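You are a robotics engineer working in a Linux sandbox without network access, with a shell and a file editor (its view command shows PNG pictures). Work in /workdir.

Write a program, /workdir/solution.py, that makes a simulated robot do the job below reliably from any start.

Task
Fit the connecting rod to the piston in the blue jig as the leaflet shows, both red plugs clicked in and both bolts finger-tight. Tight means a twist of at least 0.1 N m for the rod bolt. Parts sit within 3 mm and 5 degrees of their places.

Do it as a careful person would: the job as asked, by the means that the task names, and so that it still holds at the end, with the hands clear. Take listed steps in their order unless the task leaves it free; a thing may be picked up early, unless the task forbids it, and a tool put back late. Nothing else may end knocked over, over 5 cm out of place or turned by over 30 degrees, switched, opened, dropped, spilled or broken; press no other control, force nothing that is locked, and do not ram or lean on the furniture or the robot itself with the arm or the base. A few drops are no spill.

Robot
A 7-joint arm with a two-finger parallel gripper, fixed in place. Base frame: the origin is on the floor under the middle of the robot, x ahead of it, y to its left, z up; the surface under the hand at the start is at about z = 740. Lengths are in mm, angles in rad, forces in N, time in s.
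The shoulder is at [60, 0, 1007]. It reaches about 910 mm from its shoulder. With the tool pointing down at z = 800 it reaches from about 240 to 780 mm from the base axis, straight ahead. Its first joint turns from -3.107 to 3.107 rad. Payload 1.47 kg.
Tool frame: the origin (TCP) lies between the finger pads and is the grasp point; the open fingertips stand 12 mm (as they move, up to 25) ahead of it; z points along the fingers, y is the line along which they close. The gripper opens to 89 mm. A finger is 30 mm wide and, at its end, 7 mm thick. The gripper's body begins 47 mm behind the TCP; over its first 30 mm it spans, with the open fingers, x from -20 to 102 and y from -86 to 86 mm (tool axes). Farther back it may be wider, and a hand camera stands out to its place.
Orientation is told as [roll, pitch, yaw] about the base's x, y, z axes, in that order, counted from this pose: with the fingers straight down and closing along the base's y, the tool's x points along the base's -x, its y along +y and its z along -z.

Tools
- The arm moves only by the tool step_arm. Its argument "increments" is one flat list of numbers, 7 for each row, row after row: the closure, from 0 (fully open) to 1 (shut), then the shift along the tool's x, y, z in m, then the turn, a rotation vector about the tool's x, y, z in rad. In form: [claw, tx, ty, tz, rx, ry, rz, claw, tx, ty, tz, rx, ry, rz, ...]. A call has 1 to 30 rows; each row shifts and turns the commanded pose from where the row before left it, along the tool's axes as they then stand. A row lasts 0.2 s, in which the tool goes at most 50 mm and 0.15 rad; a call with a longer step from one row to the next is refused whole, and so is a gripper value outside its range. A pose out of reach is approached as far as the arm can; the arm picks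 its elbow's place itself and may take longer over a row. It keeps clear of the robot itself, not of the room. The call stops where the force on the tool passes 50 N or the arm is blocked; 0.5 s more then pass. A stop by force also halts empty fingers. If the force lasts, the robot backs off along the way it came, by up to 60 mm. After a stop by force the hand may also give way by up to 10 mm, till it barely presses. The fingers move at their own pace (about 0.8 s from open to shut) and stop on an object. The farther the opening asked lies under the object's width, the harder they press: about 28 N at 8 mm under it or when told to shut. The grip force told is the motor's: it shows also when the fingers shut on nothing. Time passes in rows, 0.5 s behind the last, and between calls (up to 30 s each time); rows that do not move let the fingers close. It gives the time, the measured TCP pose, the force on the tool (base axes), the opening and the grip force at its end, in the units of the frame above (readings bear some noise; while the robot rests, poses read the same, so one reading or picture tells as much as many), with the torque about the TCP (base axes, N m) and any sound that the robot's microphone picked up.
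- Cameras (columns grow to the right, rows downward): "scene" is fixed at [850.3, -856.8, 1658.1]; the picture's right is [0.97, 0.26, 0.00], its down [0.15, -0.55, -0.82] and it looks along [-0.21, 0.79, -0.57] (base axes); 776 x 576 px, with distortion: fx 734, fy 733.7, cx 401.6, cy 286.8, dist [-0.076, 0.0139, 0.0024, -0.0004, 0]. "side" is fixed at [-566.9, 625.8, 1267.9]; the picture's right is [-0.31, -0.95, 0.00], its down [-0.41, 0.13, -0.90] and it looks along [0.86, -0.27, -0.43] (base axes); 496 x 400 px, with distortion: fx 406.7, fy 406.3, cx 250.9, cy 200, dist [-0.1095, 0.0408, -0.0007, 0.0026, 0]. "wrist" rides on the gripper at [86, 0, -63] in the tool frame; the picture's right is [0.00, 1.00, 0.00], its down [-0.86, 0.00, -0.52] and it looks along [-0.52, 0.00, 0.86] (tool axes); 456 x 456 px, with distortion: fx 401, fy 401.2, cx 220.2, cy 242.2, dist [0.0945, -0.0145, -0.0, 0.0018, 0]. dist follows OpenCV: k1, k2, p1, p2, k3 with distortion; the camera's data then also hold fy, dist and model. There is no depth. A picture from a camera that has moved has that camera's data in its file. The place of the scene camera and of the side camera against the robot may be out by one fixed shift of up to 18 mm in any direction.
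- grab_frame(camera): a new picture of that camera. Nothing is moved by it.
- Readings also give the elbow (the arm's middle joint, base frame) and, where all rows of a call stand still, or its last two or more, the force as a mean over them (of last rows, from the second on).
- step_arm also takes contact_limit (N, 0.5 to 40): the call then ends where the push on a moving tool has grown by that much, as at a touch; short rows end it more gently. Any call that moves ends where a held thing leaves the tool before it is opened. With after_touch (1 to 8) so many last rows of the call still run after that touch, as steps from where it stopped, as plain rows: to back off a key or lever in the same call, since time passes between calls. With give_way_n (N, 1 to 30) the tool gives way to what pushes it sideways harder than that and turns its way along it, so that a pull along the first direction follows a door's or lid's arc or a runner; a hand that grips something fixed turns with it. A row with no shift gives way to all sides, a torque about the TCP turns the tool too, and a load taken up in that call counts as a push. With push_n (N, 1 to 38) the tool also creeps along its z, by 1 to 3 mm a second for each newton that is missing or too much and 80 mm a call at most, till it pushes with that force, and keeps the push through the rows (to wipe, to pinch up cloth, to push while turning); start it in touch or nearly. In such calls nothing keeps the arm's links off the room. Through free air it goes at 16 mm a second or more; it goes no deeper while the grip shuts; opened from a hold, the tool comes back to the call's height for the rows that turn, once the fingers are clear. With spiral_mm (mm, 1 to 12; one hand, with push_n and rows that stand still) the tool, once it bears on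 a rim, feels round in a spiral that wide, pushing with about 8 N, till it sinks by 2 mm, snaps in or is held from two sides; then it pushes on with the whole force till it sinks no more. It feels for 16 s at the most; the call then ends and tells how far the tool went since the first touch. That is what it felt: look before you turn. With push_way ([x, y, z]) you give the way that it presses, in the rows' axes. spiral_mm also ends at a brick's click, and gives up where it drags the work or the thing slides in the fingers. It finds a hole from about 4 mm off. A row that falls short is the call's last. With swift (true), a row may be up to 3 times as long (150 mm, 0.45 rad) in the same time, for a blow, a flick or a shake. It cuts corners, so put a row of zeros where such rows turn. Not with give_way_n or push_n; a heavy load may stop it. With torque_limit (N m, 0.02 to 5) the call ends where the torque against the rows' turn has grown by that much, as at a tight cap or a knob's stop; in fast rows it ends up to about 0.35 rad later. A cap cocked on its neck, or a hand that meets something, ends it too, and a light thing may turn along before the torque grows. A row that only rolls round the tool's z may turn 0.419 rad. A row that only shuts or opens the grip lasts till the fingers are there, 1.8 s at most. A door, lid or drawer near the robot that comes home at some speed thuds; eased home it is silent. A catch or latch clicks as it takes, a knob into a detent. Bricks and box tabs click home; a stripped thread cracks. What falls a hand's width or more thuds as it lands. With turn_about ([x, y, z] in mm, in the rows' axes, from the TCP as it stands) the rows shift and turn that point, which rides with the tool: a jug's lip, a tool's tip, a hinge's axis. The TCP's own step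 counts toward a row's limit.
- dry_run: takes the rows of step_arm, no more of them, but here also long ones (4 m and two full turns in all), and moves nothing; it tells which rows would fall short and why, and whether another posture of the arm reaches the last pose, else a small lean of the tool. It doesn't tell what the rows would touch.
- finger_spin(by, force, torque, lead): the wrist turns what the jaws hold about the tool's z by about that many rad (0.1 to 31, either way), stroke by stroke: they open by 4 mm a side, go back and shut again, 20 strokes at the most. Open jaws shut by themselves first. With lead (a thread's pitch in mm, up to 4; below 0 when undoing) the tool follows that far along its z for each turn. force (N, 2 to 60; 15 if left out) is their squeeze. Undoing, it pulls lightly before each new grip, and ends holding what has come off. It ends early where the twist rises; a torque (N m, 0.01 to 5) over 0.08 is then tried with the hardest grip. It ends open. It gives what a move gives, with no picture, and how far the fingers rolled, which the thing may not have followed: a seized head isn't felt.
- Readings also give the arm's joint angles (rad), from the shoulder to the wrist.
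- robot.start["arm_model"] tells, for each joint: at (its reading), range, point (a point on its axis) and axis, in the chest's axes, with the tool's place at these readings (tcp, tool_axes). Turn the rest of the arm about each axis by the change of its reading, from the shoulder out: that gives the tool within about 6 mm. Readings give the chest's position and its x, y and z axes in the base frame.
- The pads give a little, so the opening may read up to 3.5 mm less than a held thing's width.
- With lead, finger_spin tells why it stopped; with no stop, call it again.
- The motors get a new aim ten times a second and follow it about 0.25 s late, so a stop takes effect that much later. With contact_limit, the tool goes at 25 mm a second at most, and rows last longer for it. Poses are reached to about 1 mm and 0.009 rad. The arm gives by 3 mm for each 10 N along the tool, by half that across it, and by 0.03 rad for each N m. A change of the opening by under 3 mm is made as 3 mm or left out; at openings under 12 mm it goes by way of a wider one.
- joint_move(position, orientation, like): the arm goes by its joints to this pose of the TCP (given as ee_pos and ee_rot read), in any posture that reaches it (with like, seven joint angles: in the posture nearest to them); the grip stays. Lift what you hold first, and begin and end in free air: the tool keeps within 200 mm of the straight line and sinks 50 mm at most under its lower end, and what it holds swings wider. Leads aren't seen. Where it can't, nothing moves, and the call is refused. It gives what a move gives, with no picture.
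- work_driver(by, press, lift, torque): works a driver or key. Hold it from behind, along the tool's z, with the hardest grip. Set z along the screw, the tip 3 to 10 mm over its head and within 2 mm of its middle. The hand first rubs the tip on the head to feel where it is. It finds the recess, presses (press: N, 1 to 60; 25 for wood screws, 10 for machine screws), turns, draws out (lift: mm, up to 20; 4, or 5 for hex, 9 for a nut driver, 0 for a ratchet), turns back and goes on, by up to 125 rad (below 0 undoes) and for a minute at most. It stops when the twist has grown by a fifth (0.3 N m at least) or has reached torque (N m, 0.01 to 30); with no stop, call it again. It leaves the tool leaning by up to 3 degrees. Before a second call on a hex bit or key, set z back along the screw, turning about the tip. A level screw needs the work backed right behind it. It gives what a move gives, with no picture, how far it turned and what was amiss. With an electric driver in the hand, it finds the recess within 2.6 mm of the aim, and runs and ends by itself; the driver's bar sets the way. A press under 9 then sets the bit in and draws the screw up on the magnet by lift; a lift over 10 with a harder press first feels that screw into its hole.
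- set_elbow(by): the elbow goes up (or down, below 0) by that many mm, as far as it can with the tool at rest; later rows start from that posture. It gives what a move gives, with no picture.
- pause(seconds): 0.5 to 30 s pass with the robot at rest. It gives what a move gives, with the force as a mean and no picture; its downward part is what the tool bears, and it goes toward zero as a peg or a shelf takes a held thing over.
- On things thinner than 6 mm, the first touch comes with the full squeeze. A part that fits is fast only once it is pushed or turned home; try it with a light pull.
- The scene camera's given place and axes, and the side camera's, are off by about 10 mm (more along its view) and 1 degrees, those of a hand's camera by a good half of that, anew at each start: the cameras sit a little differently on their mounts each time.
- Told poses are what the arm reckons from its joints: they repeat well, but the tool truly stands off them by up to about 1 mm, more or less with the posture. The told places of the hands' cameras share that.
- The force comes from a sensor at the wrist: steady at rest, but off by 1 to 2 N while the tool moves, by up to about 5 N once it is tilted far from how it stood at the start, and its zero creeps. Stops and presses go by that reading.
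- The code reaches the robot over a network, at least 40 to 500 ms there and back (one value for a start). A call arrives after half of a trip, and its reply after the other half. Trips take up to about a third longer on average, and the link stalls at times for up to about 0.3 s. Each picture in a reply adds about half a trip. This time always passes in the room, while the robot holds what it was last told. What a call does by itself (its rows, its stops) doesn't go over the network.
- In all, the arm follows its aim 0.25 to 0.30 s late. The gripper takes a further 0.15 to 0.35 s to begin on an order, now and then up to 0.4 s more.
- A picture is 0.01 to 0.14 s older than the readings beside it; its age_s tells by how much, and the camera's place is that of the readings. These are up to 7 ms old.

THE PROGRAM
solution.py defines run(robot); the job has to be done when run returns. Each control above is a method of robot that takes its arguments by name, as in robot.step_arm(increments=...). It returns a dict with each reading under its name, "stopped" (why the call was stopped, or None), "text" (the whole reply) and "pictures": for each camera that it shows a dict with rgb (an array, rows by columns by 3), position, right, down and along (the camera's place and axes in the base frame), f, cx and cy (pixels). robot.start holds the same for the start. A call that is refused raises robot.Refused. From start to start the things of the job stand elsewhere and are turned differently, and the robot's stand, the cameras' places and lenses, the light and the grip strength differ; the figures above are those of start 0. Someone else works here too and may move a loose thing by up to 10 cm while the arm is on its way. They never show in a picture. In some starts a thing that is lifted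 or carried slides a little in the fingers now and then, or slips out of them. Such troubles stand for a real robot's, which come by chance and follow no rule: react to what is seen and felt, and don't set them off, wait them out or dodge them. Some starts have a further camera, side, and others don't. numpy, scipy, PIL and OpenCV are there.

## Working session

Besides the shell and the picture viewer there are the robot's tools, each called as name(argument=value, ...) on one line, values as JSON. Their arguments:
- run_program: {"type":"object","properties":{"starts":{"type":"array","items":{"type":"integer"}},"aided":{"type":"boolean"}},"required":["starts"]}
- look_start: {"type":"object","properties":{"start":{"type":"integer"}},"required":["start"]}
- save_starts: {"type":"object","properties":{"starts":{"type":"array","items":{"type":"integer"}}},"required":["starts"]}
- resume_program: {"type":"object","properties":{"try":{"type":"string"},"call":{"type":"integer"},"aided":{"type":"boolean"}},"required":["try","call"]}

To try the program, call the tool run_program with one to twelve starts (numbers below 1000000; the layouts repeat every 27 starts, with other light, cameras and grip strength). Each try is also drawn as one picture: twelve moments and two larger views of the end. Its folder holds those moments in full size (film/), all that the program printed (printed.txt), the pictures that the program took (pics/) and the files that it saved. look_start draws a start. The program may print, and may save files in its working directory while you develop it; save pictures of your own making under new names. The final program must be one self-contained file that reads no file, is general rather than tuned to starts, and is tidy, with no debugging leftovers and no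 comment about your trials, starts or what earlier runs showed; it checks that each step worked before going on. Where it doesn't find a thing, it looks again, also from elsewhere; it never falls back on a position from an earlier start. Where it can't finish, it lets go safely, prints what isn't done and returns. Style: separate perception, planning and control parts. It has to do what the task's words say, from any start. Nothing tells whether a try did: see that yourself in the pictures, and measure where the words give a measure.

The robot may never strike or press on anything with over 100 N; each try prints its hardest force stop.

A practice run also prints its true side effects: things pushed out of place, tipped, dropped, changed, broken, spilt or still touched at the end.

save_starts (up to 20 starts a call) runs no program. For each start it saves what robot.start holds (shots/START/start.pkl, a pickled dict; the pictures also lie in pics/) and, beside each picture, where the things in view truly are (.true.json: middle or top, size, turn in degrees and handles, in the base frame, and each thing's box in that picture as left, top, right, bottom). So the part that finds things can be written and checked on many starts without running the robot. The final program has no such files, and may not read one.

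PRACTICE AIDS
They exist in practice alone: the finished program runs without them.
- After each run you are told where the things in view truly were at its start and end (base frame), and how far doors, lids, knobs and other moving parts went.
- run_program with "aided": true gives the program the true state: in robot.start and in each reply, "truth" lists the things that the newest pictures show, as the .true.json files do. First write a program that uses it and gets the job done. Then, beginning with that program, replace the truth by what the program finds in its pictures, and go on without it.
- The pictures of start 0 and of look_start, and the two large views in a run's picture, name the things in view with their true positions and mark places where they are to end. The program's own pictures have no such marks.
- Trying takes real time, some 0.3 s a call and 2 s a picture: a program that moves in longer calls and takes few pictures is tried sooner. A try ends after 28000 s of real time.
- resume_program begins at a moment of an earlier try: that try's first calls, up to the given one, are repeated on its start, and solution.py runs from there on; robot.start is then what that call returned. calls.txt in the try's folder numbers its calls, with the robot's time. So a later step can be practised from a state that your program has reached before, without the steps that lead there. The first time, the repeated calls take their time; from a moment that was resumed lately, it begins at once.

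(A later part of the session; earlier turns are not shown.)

```bash
cd /workdir && cat src/p4_grasp.py src/p4b_rough.py src/p4c_transfer.py src/p5_seats.py src/p6_look.py
```

```text
AS_IT_IS = np.eye(4)[None]


class Holds:
    """Poses of the tool in a part's frame, with the jaws' width and a cost for each.

    The holds of a family differ only in how far the jaws stand to one side.
    """

    def __init__(self, T, width, cost=0.0, family=0):
        self.T = np.asarray(T, float).reshape(-1, 4, 4)
        self.width, self.cost, self.family = (np.broadcast_to(v, len(self.T)) for v in (width, cost, family))

    def __len__(self):
        return len(self.T)

    def __getitem__(self, index):
        return Holds(self.T[index], self.width[index], self.cost[index], self.family[index])

    def best_of_each_family(self, costs):
        order = np.argsort(costs)
        order = order[np.isfinite(costs[order])]
        return order[np.unique(self.family[order], return_index=True)[1]]


@functools.lru_cache(None)
def holds_of(kind):
    """All the holds that the grips of a kind of part allow."""
    found = []
    families = [(grip, tilt, side) for grip in kind.grips for tilt in grip.tilts for side in (1, -1)]
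    for family, (grip, tilt, side) in enumerate(families):
        R = frame_from(turn(grip.across * tilt) @ grip.toward, side * grip.across)
        slide, depth = grid(grip.slides, grip.depths).T[:, :, None]
        slide = slide * side
        sideways, _, ahead = ((grip.contacts - grip.anchor) @ R).T
        inside = np.minimum(np.minimum(14.5 - np.abs(sideways - slide), depth - 1 - ahead), 34 + ahead - depth)
        cover = np.clip(inside / 2, 0, 1)
        share = cover.sum(1) / grip.need
        off_middle = np.abs((cover * (sideways - slide)).sum(1)) / np.maximum(cover.sum(1), 1e-6)
        off_anchor = np.abs((cover * sideways).sum(1)) / np.maximum(cover.sum(1), 1e-6)
        cost = grip.cost + 2.5 * np.maximum(1 - share, 0) + 0.02 * off_middle + grip.centring * off_anchor
        poses = np.array([pose(grip.anchor + R @ [s, 0, d - fingertip(grip.width)], R)
                          for s, d in zip(slide[:, 0], depth[:, 0])])
        loose = np.all([blades(grip.width + 1.8).clearance(poses @ pose(grip.margin * by), [Body(kind.mesh, np.eye(4))], 1) > 0.1
                        for by in ((X, -X, Z) if grip.margin else [Z])], axis=0)
        found += [(poses[i], grip.width, cost[i], 10 * family + i % len(grip.depths))
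                  for i in np.flatnonzero(loose & (share > 0.4))]
    return Holds(*map(np.array, zip(*found)))


class Seat:
    """Where a part is to go, or lies: its pose, the way it goes in, and the lengths that this run may have.

    Each option is a gap short of the pose at which the jaws may let go, how much wider
    than the part they then stand, and a cost.
    """

    def __init__(self, kind, T, way=-Z, runs=(45, 14), options=((0, 13, 0), (0, 7, 0.6), (0, 4, 1.2)), steepest=rad(66)):
        self.kind, self.T, self.way, self.runs = kind, T, way, runs
        self.options, self.steepest = options, steepest

    def short(self, gap):
        return shifted(self.T, -self.way * gap)


class Visit:
    """How the hand comes to a seat and leaves it.

    `tool` is its pose at the seat, `loaded` the pose clear of the seat with the part,
    `empty` that without it; each has its posture.
    """

    def __init__(self, hold, width, opening, gap, tool, loaded, empty):
        self.hold, self.width, self.opening, self.gap = hold, width, opening, gap
        (self.tool, self.q), (self.loaded, self.loaded_q), (self.empty, self.empty_q) = tool, loaded, empty

    def shift(self, by):
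        self.tool, self.loaded, self.empty = (shifted(T, by) for T in (self.tool, self.loaded, self.empty))


class Station:
    """What each of the holds costs at a seat, in each of the part's like poses."""

    def __init__(self, space, seat, holds, alike=None):
        self.space, self.seat, self.holds = space, seat, holds
        self.alike = seat.kind.alike if alike is None else alike
        poses = (seat.T @ self.alike @ holds.T[:, None]).reshape(-1, 4, 4)
        widths = np.repeat(holds.width, len(self.alike))
        tilt = np.arccos(np.clip(-poses[:, 2, 2], -1, 1))
        cost, self.option = np.full(len(poses), np.inf), np.zeros(len(poses), int)
        possible = (tilt < seat.steepest) & space.kinematics.in_reach(poses)
        for width in np.unique(widths):
            for number, (gap, spread, extra) in enumerate(seat.options):
                index = np.flatnonzero(possible & (widths == width) & (cost > extra + 0.3))
                found = extra + self._crowding(poses[index], gap, float(width), float(min(width + spread, 88)))
                better = found < cost[index]
                cost[index[better]], self.option[index[better]] = found[better], number
        poses[:, :3, 3] -= np.array(seat.options)[self.option, :1] * seat.way
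        index = np.flatnonzero(np.isfinite(cost))
        self.q = np.zeros((len(poses), 7))
        self.q[index], strain = space.postures(poses[index])
        cost[index] += strain
        if seat.runs[0] > 100:
            ends = poses[index]
            ends[:, :3, 3] -= seat.runs[0] * seat.way
            q, reached = space.kinematics.refine(ends, self.q[index])
            cost[index] += 1.5 * (~reached | ~space.kinematics.within_limits(q) | (space.of_arm(q, 5) < 3))
        cost += 0.6 * tilt + 0.35 * tilt ** 2 + 0.6 * np.abs(poses[:, 2, 1])
        self.poses, self.cost = poses, cost.reshape(len(holds), len(self.alike))

    def _crowding(self, poses, gap, width, opening):
        cost, blade, body, runs = np.zeros(len(poses)), self.space.of_blades, self.space.of_bulk, self.seat.runs
        for clearance, back, jaws, least, ample, weight in (
                (blade, gap, opening, 0.6, 2.5, 0.25), (body, gap, opening, 2.4, 10, 0.07), (blade, gap, width, 0.6, 2.5, 0.2),
                (body, max(runs[-1], gap), width, 2.4, 8, 0.05), (body, runs[0], width, -np.inf, 5, 0.2)):
            index = np.flatnonzero(np.isfinite(cost))
            there = poses[index]
            there[:, :3, 3] -= back * self.seat.way
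            found = clearance(there, jaws, ample)
            cost[index] += np.where(found > least, weight * (ample - found), np.inf)
        return cost

    @property
    def least(self):
        return self.cost.min(1)

    def visit(self, h):
        """The cheapest visit with hold h; None if its way in or out is barred, and then it is struck off."""
        variant = int(np.argmin(self.cost[h]))
        i = h * len(self.alike) + variant
        seat, tool, q, width = self.seat, self.poses[i], self.q[i], float(self.holds.width[h])
        gap, spread, _ = seat.options[self.option[i]]
        opening = min(width + spread, 88)

        def first_free(space, jaws, shifts):
            ends = ((shifted(tool, by), space.line(q, tool, shifted(tool, by), jaws, least=1.5)) for by in shifts)
            return next((end for end in ends if end[1] is not None), None)

        loaded = first_free(self.space, width, [-seat.way * max(run - gap, 5) for run in seat.runs])
        beside = Space(self.space.kinematics, [*self.space.bodies, Body(seat.kind.mesh, seat.short(gap))])
        empty = loaded and first_free(beside if spread else self.space, opening,
                                      [way * length for length in (45, 22) for way in (-tool[:3, 2], -seat.way, Z)])
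        if empty:
            return Visit(self.alike[variant] @ self.holds.T[h], width, opening, gap, (tool, q), loaded, empty)
        self.cost[h, variant] = np.inf
        return None


def cheapest(stations, extra):
    """The least cost of one hold at all the stations, and its visit to each; or infinity and None."""
    for _ in range(120):
        total = extra + sum(station.least for station in stations)
        if not np.isfinite(total).any():
            break
        h = int(np.argmin(total))
        visits = [station.visit(h) for station in stations]
        if all(visits):
            return total[h], visits
    return np.inf, None


def visit_with(space, seat, holds, alike=None):
    """The cheapest visit to the seat with any of the holds, or None."""
    _, visits = cheapest([Station(space, seat, holds, alike)], holds.cost)
    return visits and visits[0]


def shortfall(value, least):
    return np.maximum(least - value, 0)


def random_tools(count):
    """Orientations of the tool, evenly spread over all that point downward."""
    ways = DICE.normal(size=(count, 3))
    ways[:, 2] = -np.abs(ways[:, 2]) - 0.25 * np.hypot(ways[:, 0], ways[:, 1])
    return np.array([frame_from(z, y) for z, y in zip(ways, DICE.normal(size=(count, 3)))])


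def climb(space, poses, judge):
    """Tool poses without a fault, found by bettering the given ones at random.

    judge gives for any poses their faults, their costs and the jaws' opening.
    """
    kinematics = space.kinematics

    def rate(poses, q, reached):
        faults, costs, _ = judge(poses)
        beyond = shortfall(q, kinematics.low + kinematics.ABOVE_LOW + 0.05) + shortfall(
            -q, kinematics.BELOW_HIGH + 0.05 - kinematics.high)
        room = space.of_arm(q, 15)
        faults = faults + 0.3 * shortfall(room, 4) + 30 * beyond.sum(1) + 50 * ~reached
        return faults, 3 * (faults > 0) + faults + costs + kinematics.strain(q) + 0.03 * (15 - room)

    poses = poses[kinematics.in_reach(poses)]
    poses = poses[np.argsort(np.add(*judge(poses)[:2]))[:500]]
    q, reached = kinematics.solve(poses)
    faults, scores = rate(poses, q, reached)
    for keep, size in zip(np.geomspace(300, 24, 26).astype(int), np.geomspace(1, 0.2, 26)):
        best = np.argsort(scores)[:keep]
        poses, q, faults, scores = poses[best], q[best], faults[best], scores[best]
        parents = np.repeat(np.arange(len(best)), 900 // keep)
        steps = DICE.normal(size=(len(parents), 6)) * size * DICE.uniform(0.2, 1.3, (len(parents), 1))
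        tried = poses[parents]
        tried[:, :3, 3] += 25 * tried[:, :3, 2] + steps[:, :3] * [4, 4, 1.5]
        tried[:, :3, :3] = turn(0.13 * steps[:, 3:]) @ tried[:, :3, :3]
        tried[:, :3, 3] -= 25 * tried[:, :3, 2]
        tried_q, reached = kinematics.refine(tried, q[parents], 8)
        tried_faults, tried_scores = rate(tried, tried_q, reached)
        child = np.argmin(tried_scores.reshape(len(best), -1), axis=1) + np.arange(len(best)) * (900 // keep)
        better = tried_scores[child] < scores
        for old, new in ((poses, tried), (q, tried_q), (faults, tried_faults), (scores, tried_scores)):
            old[better] = new[child[better]]
    return poses[faults == 0]


def crowding(space, poses, openings, with_bulk=True):
    """Faults and costs of the hand's nearness to things, each pose with its own opening."""
    faults, costs = np.zeros(len(poses)), np.zeros(len(poses))
    for opening in np.unique(openings):
        index = np.flatnonzero(openings == opening)
        room = space.of_blades(poses[index], float(opening), 2.5)
        faults[index] += shortfall(room, 0.7)
        costs[index] += 0.25 * (2.5 - room)
        for balls in bulk(float(opening)) if with_bulk else ():
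            room = balls.clearance(poses[index], space.bodies, 8)
            faults[index] += 0.5 * shortfall(room, 2.5)
            costs[index] += 0.06 * (8 - room)
    return faults, costs


def pinch(part, poses):
    """How jaws at the poses would close on the part: faults, costs, the width held and the opening needed."""
    points = apply(part.T, thinned(part.mesh.points, part.mesh.radius / 14)).astype(np.float32)
    axes, origins = poses[:, :3, :3].astype(np.float32), poses[:, None, :3, 3].astype(np.float32)
    x, y, z = np.moveaxis((points - origins) @ axes, 2, 0)
    tips = np.array([fingertip(min(width, 88)) for width in np.ptp(y, axis=1)], np.float32)[:, None]
    inside = np.minimum(np.minimum(15 - np.abs(x), tips - z), z - tips + 40)
    faults, ends, middles, spreads = np.zeros(len(poses)), [], [], 0
    for side in (y, -y):
        firm = side - np.maximum(2 - inside, 0)
        outmost = firm.max(1, keepdims=True)
        ends.append(np.max(side - 10 * np.maximum(-1.5 - inside, 0), axis=1))
        faults += shortfall(outmost[:, 0], ends[-1] - 0.3) + shortfall(inside.max(1), 3)
        weights = np.exp((firm - outmost) / 0.5)
        weights /= weights.sum(1, keepdims=True)
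        middles.append(np.stack([np.sum(weights * x, 1), np.sum(weights * z, 1)], 1))
        spreads += np.sqrt(np.sum(weights * ((x - middles[-1][:, :1]) ** 2 + (z - middles[-1][:, 1:]) ** 2), 1))
    width = np.clip(ends[0] + ends[1], 1, 88)
    skew = np.maximum(np.linalg.norm(middles[0] - middles[1], axis=1) - 0.7 * spreads, 0) / width
    middle = np.einsum("ni,nij->nj", part.middle - poses[:, :3, 3], poses[:, :3, :3])
    lever = np.linalg.norm(middle[:, ::2] - (middles[0] + middles[1]) / 2, axis=1)
    opening = 2 * np.maximum(*ends) + 4
    faults += 10 * shortfall(0.35, skew) + 0.3 * shortfall(86, opening) + 0.3 * shortfall(width, 5)
    costs = 2.5 * skew + 0.03 * lever + 0.06 * np.abs(ends[0] - ends[1]) + 0.15 * shortfall(spreads, 6)
    return faults, costs, 4 * np.floor(width / 4), np.clip(4 * np.ceil(opening / 4), 12, 88)


def rough_holds(space, part):
    """Holds that take the part from where it lies in any way at all."""
    beside = Space(space.kinematics, [*space.bodies, part])

    def judge(poses):
        faults, costs, widths, openings = pinch(part, poses)
        (f1, c1), (f2, c2) = crowding(beside, poses, openings), crowding(space, poses, widths, False)
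        return faults + f1 + f2, costs + c1 + c2 + 1.2 * (1 + poses[:, 2, 2]), openings

    R = random_tools(6000)
    tips = part.middle + np.einsum("nij,nj->ni", R, DICE.uniform(-1, 1, (len(R), 3)) * [15, 1, 5])
    poses = np.array([pose(tip - 23 * axes[:, 2], axes) for tip, axes in zip(tips, R)])
    poses = climb(space, poses, judge)
    _, costs, _, openings = pinch(part, poses)
    return Holds(inv(part.T) @ poses, openings - 4, costs, np.arange(len(poses)))


def clear_spots(space, jig, radius):
    """Places on the bench, the roomiest first, where a part can be set down to take it anew."""
    places = grid(span(-300, 560, 20), span(BENCH[0, 1] + 45, BENCH[1, 1] - 70, 15), [0])
    spots, things = apply(jig, places), [body for body in space.bodies if body.mesh is not ROOM]

    def room_at(height, cap):
        return np.min([body.mesh.distance(apply(inv(body.T), spots + Z * height), cap) for body in things], axis=0)

    reach = np.linalg.norm((spots - space.kinematics.shoulder)[:, :2], axis=1)
    merit = (room_at(15, 70) / 70 + np.minimum(room_at(130, 170), WALL - places[:, 1]) / 170 - np.abs(reach - 470) / 250
             + np.minimum(places[:, 1] - BENCH[0, 1], 80) / 120)
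    merit[room_at(8, 80) < radius + 10] = -np.inf
    while np.isfinite(merit.max()):
        spot = spots[np.argmax(merit)]
        yield spot
        merit[np.linalg.norm(spots - spot, axis=1) < 90] = -np.inf


def stages(spot, kind, rests):
    """Seats that lay a part on the spot in each of the rests, turned every way."""
    for rest, yaw in itertools.product(rests, span(0, 330, 30)):
        if not (yaw and kind.lathed and abs(rest[2, 2]) > 0.99):
            T = spin(Z, rad(yaw)) @ rest
            yield Seat(kind, shifted(T, spot - [*apply(T, kind.mesh.middle)[:2], apply(T, kind.mesh.corners)[:, 2].min()]))


REGRASP_COST, DEAD_END_COST = 1.5, 14.0


def plan_transfer(space, jig, part, seat, boldness):
    """The visit that picks a part up, and the seat to bring it to: its own, or one on the bench
    from which it can be taken in a better way. None if there is no way.

    The bolder the plan, the more is left to chance in the choice of the hold.
    """
    kind, holds = part.kind, holds_of(part.kind)
    source = Seat(kind, upright(part), runs=(165, 60, 14) if kind is ROD else (45, 14))
    pick, place = Station(space, source, holds), Station(space, seat, holds)
    for station in (pick, place):
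        station.cost += boldness * DICE.random((holds.family.max() + 1, len(station.alike)))[holds.family]
    best, visits = cheapest([pick, place], holds.cost)
    plan = visits and (visits[0], seat)
    to_pick, to_place = holds.cost + pick.least, holds.cost + place.least
    floor = REGRASP_COST + 0.5 * to_pick.min() + to_place.min()
    if not np.isfinite(to_place.min()) or (plan and (best < floor or kind is ROD)):
        return plan
    second = holds.best_of_each_family(to_place)

    def by_way_of_bench(first, rests, alike, best, plan):
        for spot in itertools.islice(clear_spots(space, jig, kind.mesh.radius), 4):
            for stage in stages(spot, kind, rests):
                there = Station(space, stage, first.holds, alike)
                if np.isfinite(there.least).any():
                    onward = REGRASP_COST + min(np.min(Station(space, stage, holds[second]).least + to_place[second]),
                                                DEAD_END_COST + 3 * (abs(stage.T[2, :3] @ part.T[2, :3]) > 0.9))
                    onward += boldness * DICE.random()
                    if onward + 0.5 * np.min(there.least + first.least + first.holds.cost) < best:
                        cost, visits = cheapest([first, there], first.holds.cost)
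                        if onward + 0.5 * cost < best:
                            best, plan = onward + 0.5 * cost, (visits[0], stage)
            if best < to_place.min() + 6:
                break
        return plan

    if np.isfinite(to_pick).any():
        first = Station(space, source, holds[holds.best_of_each_family(to_pick)])
        plan = by_way_of_bench(first, kind.rests, kind.alike, best, plan)
    rough = () if plan else rough_holds(space, part)
    if len(rough):
        first = Station(space, Seat(kind, part.T, options=[(0, 4, 0)], steepest=rad(100)), rough, AS_IT_IS)
        plan = by_way_of_bench(first, [pose(R=part.T[:3, :3])], AS_IT_IS, np.inf, None)
    return plan


def assembly(jig):
    """The seats of all parts in the leaflet's order, each with its name."""
    def at(x, y, z, turned=np.eye(4)):
        return jig @ pose((x, y, z)) @ turned

    def letting_go(gaps, cost_per_mm):
        return [(gap, spread, gap * cost_per_mm + extra) for gap in gaps for spread, extra in ((8, 0), (4, 0.4))]

    right, level_tool = jig[:3, 0], rad(92)
    holes = (("rear", BOLT_SPAN), ("front", -BOLT_SPAN))
    return {
        "rod": Seat(ROD, at(0, 0, SPLIT_HEIGHT), -Z, (155, 60), letting_go([0], 0)),
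        "pin": Seat(PIN, at(0, 0, PIN_HEIGHT, Z_TO_X), right, [80], letting_go([27, 32, 37, 42], 0.04)),
        "right plug": Seat(PLUG, at(PISTON_FLAT, 0, PIN_HEIGHT, HALF_TURN @ Z_TO_X), -right, (31, 19),
                           letting_go([0], 0), level_tool),
        "left plug": Seat(PLUG, at(-PISTON_FLAT, 0, PIN_HEIGHT, Z_TO_X), right, [32], letting_go([0], 0), level_tool),
        **{f"{side} sleeve": Seat(SLEEVE, at(0, y, SPLIT_HEIGHT + 0.8), -Z, [24], letting_go([0, 1.5, 3], 0.2), level_tool)
           for side, y in holes},
        "lower shell": Seat(SHELL, at(0, 0, SPLIT_HEIGHT, UPSIDE_DOWN), -Z, [42], letting_go([3, 4.5, 6, 7.5, 9], 0.2)),
        "core": Seat(CORE, at(0, 0, SPLIT_HEIGHT, Z_TO_X), -Z, [42], letting_go([0], 0)),
        "upper shell": Seat(SHELL, at(0, 0, SPLIT_HEIGHT), -Z, [40], letting_go([4.5, 6, 7.5, 9], 0.15)),
        "cap": Seat(CAP, at(0, 0, SPLIT_HEIGHT), -Z, [40], letting_go([0, 1.5, 3], 0.25)),
        **{f"{side} bolt": Seat(BOLT, at(0, y, SPLIT_HEIGHT + CAP_BOSS), -Z, [48], letting_go([8, 13, 18, 23], 0.03),
                                level_tool) for side, y in holes},
    }


def edge_on(point, tilt, opening):
    """The tool, tilted about y, with the fingertips' edge that is away from the camera on the point."""
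    R = frame_from((math.sin(tilt), 0, -math.cos(tilt)), Y)
    return pose(point - R @ [-15.4 * bool(tilt), 0, fingertip(opening)], R)


def pin_pushes():
    """Poses, in the pin's frame, in which the fingertips push on its left end and fit into the piston's bore."""
    return Holds([inv(Z_TO_X) @ spin(X, rad(lean)) @ edge_on((-32, 0, -3), rad(35), 6) for lean in span(-75, 75, 15)], 6)


def shell_presses():
    """Poses, in the lower shell's frame, in which a fingertip bears on each of its ends."""
    return Holds([UPSIDE_DOWN @ half @ edge_on((0, 0, 0), rad(tilt), 42) for tilt in (0, 15, 30)
                  for half in (np.eye(4), HALF_TURN)], 42)


def bolt_turns(space, seat):
    """Poses, in a bolt's frame, with the jaws round its head and room for the hand to turn either way."""
    holds = Holds([spin(Z, rad(yaw)) @ edge_on((0, 0, 7.8), 0, 13) for yaw in span(0, 345, 15)], 26)
    q, costs = space.postures(seat.T @ holds.T)
    room = np.min([space.of_bulk(seat.T @ holds.T @ spin(Z, by), 26.0, 30) for by in span(-1, 1, 0.25)], axis=0)
    return Holds(holds.T, 26, 0.05 * (30 - room) + 0.5 * np.abs(q[:, 6]))[np.isfinite(costs) & (room > 3) & (np.abs(q[:, 6]) < 2)]


def viewpoints(space, camera, targets, distances, slants):
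    """Tool poses in free air from which the wrist camera looks at a target, their postures and costs."""
    in_hand, opening, poses = inv(camera.tool) @ camera.T, round(camera.opening, 0), []
    for distance, bearing, slant, roll in grid(distances, span(0, 315, 45), slants, (0, 90, 180, 270)):
        along = math.sin(rad(slant)) * level(rad(bearing)) - math.cos(rad(slant)) * Z
        if slant or not roll:
            T = pose(-distance * along, frame_from(along, level(rad(bearing + roll)))) @ inv(in_hand)
            poses += [shifted(T, target) for target in targets]
    poses = np.array(poses)
    poses = poses[(poses[:, 2, 2] < -0.3) & space.kinematics.in_reach(poses)]
    poses = poses[(space.of_bulk(poses, 88.0, 16) > 15) & (space.of_blades(poses, 88.0, 16) > 15)]
    q, costs = space.postures(poses)
    good = np.flatnonzero(np.isfinite(costs))
    good = good[space.margins(q[good], opening, None, poses[good]) > Router.AIR]
    return poses[good], q[good], costs[good]


def plan_looks(space, camera, posture, options, points, screens, near, want, most):
    """Poses and postures, out of the options, whose pictures show each point from `want` sides.

    Screens are the bodies that may hide a point; a picture counts fully up to the range `near`.
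    """
    poses, q, costs = options
    if not len(poses):
        return []
    views = [camera.moved(T) for T in poses]
    ways = np.array([view.position for view in views])[:, None] - points
    worth = np.array([view.sees(points, screens) for view in views]) * np.minimum(near / np.linalg.norm(ways, axis=2), 1)
    ways, lack, chosen = unit(ways), np.full(len(points), float(want)), []
    costs = costs + 0.25 * np.abs(q - posture) @ Router.EFFORT
    while len(chosen) < most:
        gains = np.minimum(worth, lack) @ lack
        best = int(np.argmax(gains / (6 + costs)))
        if gains[best] < 0.2:
            break
        chosen.append(best)
        lack = np.maximum(lack - worth[best], 0)
        apart = np.linalg.norm(ways - ways[best], axis=2)
        worth = worth * np.where(worth[best] > 0, np.minimum(apart / 0.6, 1), 1)
    tour = []
    while chosen:
        nearest = min(chosen, key=lambda i: np.abs(q[i] - posture) @ Router.EFFORT)
        chosen.remove(nearest)
        posture = q[nearest]
        tour.append((poses[nearest], posture))
    return tour
```

```bash
cd /workdir && cat src/q1_arm.py src/q2_lookout.py src/q3_handler.py
```

```text
# ======================================================================================
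# Control
# ======================================================================================

class Setback(Exception):
    """A step did not go as planned."""


class Arm:
    """Moves the robot. `aim` is the pose that it was last told to take, `T` the one it measures."""

    FULLY_OPEN = 88.8

    def __init__(self, robot):
        self.robot, self.kinematics, self.clicks = robot, Kinematics(robot.start), 0
        self._note(robot.start)
        self.aim, self.asked = self.T, self.opening

    def _note(self, reply):
        self.T = pose(reply["ee_pos"], Rotation.from_euler("xyz", reply["ee_rot"]).as_matrix() @ TOOL_DOWN)
        self.q = np.array(reply["joint angles"])
        self.force = np.array(reply.get("mean force", reply["contact_force"]))
        self.opening, self.stopped = reply["opening"], reply.get("stopped")
        sounds = [line for line in reply.get("text", "").splitlines() if line.startswith("heard")]
        self.clicks += any("snap" in sound or "click" in sound for sound in sounds)

    def _step(self, rows, **options):
        closure = float(np.clip(1 - self.asked / self.FULLY_OPEN, 0, 1))
        try:
            self._note(self.robot.step_arm(increments=[float(v) for row in rows for v in (closure, *row)], **options))
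        except self.robot.Refused as refusal:
            raise Setback(f"a move was refused ({refusal})")

    @staticmethod
    def _row(start, end):
        D = inv(start) @ end
        return np.concatenate([D[:3, 3] / 1000, rotvec(D[:3, :3])])

    def rest(self, rows=3):
        self._step([np.zeros(6)] * rows)

    def set_jaws(self, opening):
        self.asked = opening
        self.rest(1)

    def slide(self, goal, step, touch):
        """Goes straight to the goal, by step mm a row, or till the force has grown by touch; tells if it got there."""
        start = self.aim
        distance, angle = gap(start, goal)
        count = max(1, math.ceil(distance / step), math.ceil(angle / (0.008 * step)))
        path = [between(start, goal, i / count) for i in range(count + 1)]
        rows = [self._row(a, b) for a, b in zip(path, path[1:])]
        for first in range(0, count, 30):
            self._step(rows[first:first + 30], contact_limit=touch)
            if self.stopped:
                share = np.dot(self.T[:3, 3] - start[:3, 3], goal[:3, 3] - start[:3, 3]) / max(distance, 1e-6) ** 2
                on_line = "measured one" not in self.stopped and distance > 200 * angle
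                self.aim = between(start, goal, share) if on_line else self.T
                return False
        self.aim = goal
        return True

    def shift(self, by, step, touch):
        return self.slide(shifted(self.aim, by), step, touch)

    def true_up(self):
        """Takes out what the tool, at rest in free air, stands off its aim."""
        distance, angle = gap(self.T, self.aim)
        if (distance > 0.8 or angle > 0.012) and distance < 8 and angle < 0.1:
            self._step([self._row(self.T, self.aim), np.zeros(6), np.zeros(6)])

    def feel_in(self, way, force, spiral):
        """Presses along the way, and feels round in a spiral for the hole."""
        self._step([np.zeros(6)] * 5, push_n=force, spiral_mm=spiral, push_way=(way @ self.aim[:3, :3]).tolist())
        self.aim = self.T

    def screw(self, angle, torque):
        """Turns what is between the jaws, stroke by stroke; tells whether the twist rose to the torque."""
        self._note(self.robot.finger_spin(by=angle, force=15, lead=math.copysign(0.05, angle), torque=torque))
        self.aim, self.asked = self.T, self.opening
        return "torque asked for" in (self.stopped or "")

    def swing(self, goal, posture, stride=1.0):
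        """Goes by the joints to the posture, in legs short enough to keep to the checked way."""
        start = self.q
        count = max(1, math.ceil(np.max(np.abs(posture - start) * [1, 1, 1, 1, 1, 1, 0.6]) / stride))
        for i in range(1, count + 1):
            q = start + (posture - start) * i / count
            T = goal if i == count else self.kinematics.forward(q)[0][0]
            angles = Rotation.from_matrix(T[:3, :3] @ TOOL_DOWN).as_euler("xyz")
            try:
                self._note(self.robot.joint_move(position=T[:3, 3].tolist(), orientation=angles.tolist(),
                                                 like=q.tolist()))
            except self.robot.Refused as refusal:
                if stride < 0.3:
                    raise Setback(f"the arm found no way ({refusal})")
                return self.swing(goal, posture, stride / 2)
            self.aim = self.T if self.stopped else T
            if self.stopped:
                raise Setback(f"the arm was stopped on its way ({self.stopped})")

    def travel(self, bodies, goal, posture, load=None):
        """Goes to the goal by a way that keeps clear of the bodies."""
        router = Router(Space(self.kinematics, bodies), round(self.opening, 0), load)
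        legs = router.route(self.q, self.aim, posture, goal)
        if legs is None:
            raise Setback("there is no free way for the arm")
        for T, q, straight in legs:
            if not straight:
                self.swing(T, q)
            elif not self.slide(T, 5.0, 12):
                raise Setback(f"the arm was stopped on its way ({self.stopped})")

    def picture(self, mount):
        self.rest(2)
        view = View(self.robot.grab_frame(camera="wrist")["pictures"]["wrist"], self.T, self.opening)
        view.T = view.told @ mount
        return view


class Lookout:
    """Takes the wrist camera to where it is needed, and keeps the scene up to date."""

    def __init__(self, arm):
        self.arm, self.mount, self.scene = arm, np.eye(4), None
        self.camera = View(arm.robot.start["pictures"]["wrist"], arm.T, arm.opening)

    def picture(self):
        self.camera = self.arm.picture(self.mount)
        return self.camera

    def tour(self, obstacles, points, screens, targets, distances, want, most, slants=(0, 20, 40)):
        """Pictures, aimed at the targets from the distances, that show each of the points from `want` sides."""
        space, camera, views = Space(self.arm.kinematics, obstacles), copy.copy(self.camera), []
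        camera.opening = self.arm.opening
        options = viewpoints(space, camera, targets, distances, slants)
        for T, q in plan_looks(space, camera, self.arm.q, options, points, screens, np.mean(distances[:2]), want, most):
            with contextlib.suppress(Setback):
                self.arm.travel(obstacles, T, q)
                views.append(self.picture())
        return views

    def close_look(self, body, count=2, slants=(20, 40)):
        scene = self.scene
        points = apply(body.T, thinned(body.mesh.points, body.mesh.radius))
        distances = np.array([170, 230, 310]) + max(body.mesh.radius - 35, 0)
        return self.tour(scene.obstacles(), points, scene.bodies(body), [body.middle], distances, count, count, slants)

    def _look_round_for_jig(self):
        kinematics = self.arm.kinematics
        for face in sorted(span(-1.5, 1.5, 0.5), key=lambda face: abs(face - self.arm.q[0])):
            q = np.array([face, -0.3, 0, 1.7, 0, np.pi - 1.4, 0])
            self.arm.travel([], kinematics.forward(q)[0][0], q)
            jig = rough_jig([self.picture()])
            if jig is not None:
                return jig
        raise Setback("the blue jig is nowhere to be seen")

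    def _look_over_bench(self, jig, obstacles, screens):
        return self.tour(obstacles, apply(jig, grid(span(-460, 600, 40), span(-160, 140, 50), [10])), screens,
                         apply(jig, grid(span(-400, 500, 100), (0, 70), [0])), (330, 400), 3.5, 16)

    def survey(self, use_fixed_cameras):
        """Finds the jig, the true place of the wrist camera, and all that stands on the bench."""
        pictures = self.arm.robot.start["pictures"]
        jig = rough_jig([View(picture) for picture in pictures.values()]) if use_fixed_cameras else None
        jig = self._look_round_for_jig() if jig is None else jig
        corners, middle = thinned(JIG.points, 50), np.array([0, 0, 70])
        views = self.tour([Body(UNSEEN, jig)], apply(jig, corners), [], [apply(jig, middle)], (300, 380), 4, 4)
        jig = rough_jig(views)
        if jig is None:
            raise Setback("the blue jig is not where it seemed to be")
        self.mount, jig = calibrated(self.mount, jig, views, (24, 16, 8, 4, 2, 2))
        views += self._look_over_bench(jig, [Body(UNSEEN, jig)], [Body(JIG, jig)])
        self.mount, jig = calibrated(self.mount, jig, views, (4, 2, 2))
        scene = Scene(jig)
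        scene.chart_fixtures(views)
        close = self.tour([*scene.obstacles(), Body(LOW_THINGS, jig)], apply(jig, corners), scene.bodies(scene.jig_body),
                          apply(jig, grid([0], [0], (60, 165))), (150, 200), 4, 5, (20, 40, 60))
        self.mount, jig = calibrated(self.mount, jig, views + close, (4, 2, 2))
        self.scene = Scene(jig)
        self.scene.chart_fixtures(views + close)
        self._follow_up(self.scene.review(views + close))

    def _follow_up(self, doubts, kind=None):
        """Looks closely at unexplained spots, as long as parts (of the kind) are lacking."""
        for spot in doubts[:4]:
            if self.scene.lacking()[kind] if kind else self.scene.lacking():
                self.scene.review(self.close_look(Part(PIN, pose(spot + 12 * Z)), 3))

    def search(self, kind, around=None):
        """Looks for parts of a kind: near a place, or else all over the bench."""
        scene = self.scene
        obstacles = [*scene.obstacles(), Body(LOW_THINGS, scene.jig)]
        if around is None:
            views = self._look_over_bench(scene.jig, obstacles, scene.bodies())
            scene.chart_fixtures(views)
        else:
            middle = apply(inv(scene.jig), around) * [1, 1, 0] + 10 * Z
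            points = middle + grid(span(-120, 120, 30), span(-120, 120, 30), [0])
            points = points[in_box(points, [*BENCH[0], 0], [*BENCH[1], 20]) & (np.linalg.norm(points - middle, axis=1) < 125)]
            targets = apply(scene.jig, middle + grid((-50, 0, 50), (-50, 0, 50), [0]))
            views = self.tour(obstacles, apply(scene.jig, points), scene.bodies(), targets, (280, 350), 3.5, 6)
        self._follow_up(scene.review(views), kind)

    def locate(self, seat):
        """A loose part for the seat, freshly measured, and the views of it."""
        scene, searched = self.scene, False
        for _ in range(6):
            if scene.candidates(seat):
                part = scene.candidates(seat)[0]
                views = self.close_look(part)
                if not views or scene.confirm(part, views):
                    return part, views
                self.search(seat.kind, part.middle)
            elif not searched:
                self.search(seat.kind)
                searched = True
        raise Setback(f"no {seat.kind.name} is to be seen")


class Load:
    """A part in the hand: `hold` is the tool's pose in the part's frame, `origin` the visit that picked it up."""

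    def __init__(self, kind, hold, opening, origin):
        self.kind, self.hold, self.opening, self.origin = kind, hold, opening, origin

    @property
    def balls(self):
        return load_of(self.kind, self.hold)

    def part_at(self, tool):
        return Part(self.kind, tool @ inv(self.hold))


class Handler:
    """Picks parts up, carries them and sets them down."""

    def __init__(self, arm, lookout):
        self.arm, self.lookout, self.scene, self.load = arm, lookout, lookout.scene, None

    def space(self, *without):
        return Space(self.arm.kinematics, self.scene.obstacles(*without))

    def go_aloft(self):
        """Draws the arm back, high over the bench."""
        q = np.array([heading(self.scene.jig[:3, 3]), -0.3, 0, 1.9, 0, np.pi - 1.6, 0])
        self.arm.travel(self.scene.obstacles(), self.arm.kinematics.forward(q)[0][0], q)

    def approach(self, goal, posture, opening):
        """Brings the empty hand to the goal, with the jaws at the opening."""
        arm = self.arm
        if abs(opening - arm.opening) > 1:
            if min(self.space().margins(arm.q[None], round(jaws, 0))[0]
                   for jaws in np.linspace(arm.opening, opening, 5)[1:]) < 3:
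                self.go_aloft()
            arm.set_jaws(opening)
        arm.travel(self.scene.obstacles(), goal, posture)

    def pick(self, part, views, visit):
        arm, scene, kind, others = self.arm, self.scene, part.kind, self.scene.bodies(part)
        self.approach(visit.empty, visit.empty_q, visit.opening)
        views = [*views, self.lookout.picture()]
        seen = best_fit(kind, [part.T], views[-1:], others, spread([1, 1, 1, 0.02, 0.02, 0.02]), (4, 2))
        if seen.share < 0.2 and seen.length > 15:
            raise Setback(f"the {kind.name} is no longer there")
        arm.true_up()
        if not arm.slide(visit.tool, 3, 5) and gap(arm.T, visit.tool)[0] > 2.5:
            arm.slide(visit.empty, 4, 12)
            raise Setback(f"the hand met something on its way to the {kind.name}")
        views += [self.lookout.picture()] * 2
        freedom = spread([1, 1, 0.2, 3e-4, 3e-4, 0.03] if part.lying else [1, 1, 1, 0.01, 0.01, 0.01])
        seen = best_fit(kind, [part.T], views, others, freedom, (4, 2))
        hold = clamped(kind, inv(arm.T) @ seen.T @ inv(part.T) @ visit.tool @ inv(visit.hold), visit.hold)
        arm.set_jaws(0)
        if not min(visit.width - 5, 3) < arm.opening < visit.width + 2.2:
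            self.leave(visit)
            raise Setback(f"the jaws did not close on the {kind.name} as they should")
        scene.loose.remove(part)
        self.load = Load(kind, hold, arm.opening, visit)
        if not arm.shift(visit.loaded[:3, 3] - visit.tool[:3, 3], 4, 14) or not self.holds_load():
            raise Setback(f"the {kind.name} did not come up")

    def holds_load(self):
        return self.load is not None and self.arm.opening > 0.5 * self.load.opening

    def visit_with_load(self, seat, alike=None):
        seat = copy.copy(seat)
        seat.steepest += rad(8)
        return visit_with(self.space(), seat, Holds(self.load.hold, self.load.origin.width), alike)

    def carry(self, visit):
        """Brings the load to where it goes in at the visit."""
        load = self.load
        if visit is None:
            raise Setback(f"the {load.kind.name} cannot be brought to its place as it is held")
        load.hold = visit.hold
        if np.all(np.less(gap(self.arm.aim, visit.loaded), (8, 0.12))):
            self.arm.slide(visit.loaded, 3, 12)
        else:
            self.arm.travel(self.scene.obstacles(), visit.loaded, visit.loaded_q, load.balls)
        if not self.holds_load():
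            raise Setback(f"the {load.kind.name} slipped out")
        return visit

    def sight_load(self, view):
        """Corrects the hold by what the view shows of the load; tells whether it had slid markedly."""
        load, others = self.load, self.scene.bodies()
        expected = load.part_at(view.tool)
        seen = between_pads(expected, view, others)
        if seen.share < 0.3:
            wider = between_pads(expected, view, others, True)
            seen = wider if wider.share > seen.share + 0.1 else seen
        if seen.share < 0.2:
            return False
        ray, off = unit(expected.middle - view.position), seen.middle - expected.middle
        across = off - ray * (off @ ray)
        slid = np.linalg.norm(across) > 1.2 or abs(off @ ray) > 2.2 or load.kind.misfit(seen.T, expected.T)[1] > rad(2.5)
        load.hold = inv(seen.T if slid else shifted(expected.T, across)) @ view.tool
        return slid

    def aim_by_sight(self, visit, view):
        """Moves the visit by as much as the view shows the jig to be off, and trues the hand up for it."""
        scene = self.scene
        marks = [scene.jig_body, scene.piston, *(part for part in scene.fitted.values() if part.kind in (ROD, CAP))]
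        visit.shift(common_shift(marks, view, scene.bodies() + ([self.load.part_at(view.tool)] if self.load else [])))
        self.arm.true_up()

    def line_up(self, seat):
        """Carries the load to its seat, and gives the visit as corrected by sight."""
        visit = self.carry(self.visit_with_load(seat))
        view = self.lookout.picture()
        if self.sight_load(view):
            anew = self.visit_with_load(seat, AS_IT_IS) or self.visit_with_load(seat)
            if anew or gap(self.load.hold, visit.hold)[1] > rad(5):
                visit, view = self.carry(anew), self.lookout.picture()
        visit.shift(apply(visit.tool @ inv(visit.hold), seat.kind.mesh.middle) - self.load.part_at(visit.tool).middle)
        self.aim_by_sight(visit, view)
        return visit

    def advance(self, visit, way, beyond, touch):
        """Goes in at the visit till a touch, at most so far beyond it; tells how far short of it the tool stays."""
        if self.short_of(visit, way) < 16 or self.arm.slide(shifted(visit.tool, -way * 14), 2.5, touch):
            self.arm.slide(shifted(visit.tool, way * beyond), 1.2, touch)
        return self.short_of(visit, way)

    def short_of(self, visit, way):
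        return (visit.tool[:3, 3] - self.arm.T[:3, 3]) @ way

    def leave(self, visit):
        self.load = None
        self.arm.set_jaws(visit.opening)
        self.arm.shift(visit.empty[:3, 3] - visit.tool[:3, 3], 4, 10)

    def set_down(self, visit):
        """Lowers the load onto what is under it and lets it go, as a loose part."""
        if self.advance(visit, -Z, 5, 4) > 6:
            self.arm.slide(visit.loaded, 4, 12)
            raise Setback(f"something is in the way of the {self.load.kind.name}")
        part = self.load.part_at(self.arm.T)
        part.share = 1.0
        self.scene.loose.append(part)
        self.leave(visit)

    def fetch(self, seat, boldness):
        """Takes a part in such a way that it can go to the seat, by way of the bench if need be."""
        for _ in range(4):
            part, views = self.lookout.locate(seat)
            plan = plan_transfer(self.space(part), self.scene.jig, part, seat, boldness)
            if plan is None:
                raise Setback(f"there is no way to take the {part.kind.name}")
            visit, goal = plan
            self.pick(part, views, visit)
            if goal is seat:
                return
            self.set_down(self.carry(self.visit_with_load(goal)))
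        raise Setback(f"no good hold on the {seat.kind.name} was found")

    def recover(self):
        """Ends with an empty hand: puts a load back where it came from, or looks for one that was lost."""
        arm, load = self.arm, self.load
        if load is None:
            return
        arm.rest(4)
        if self.holds_load():
            if gap(arm.aim, load.origin.tool)[0] > gap(load.origin.loaded, load.origin.tool)[0] + 3:
                arm.travel(self.scene.obstacles(), load.origin.loaded, load.origin.loaded_q, load.balls)
            self.set_down(load.origin)
        else:
            self.load = None
            lost = load.part_at(load.origin.tool if load.kind is ROD else arm.T)
            if load.kind is ROD:
                self.scene.loose.append(lost)
            else:
                self.lookout.search(load.kind, lost.middle)
```

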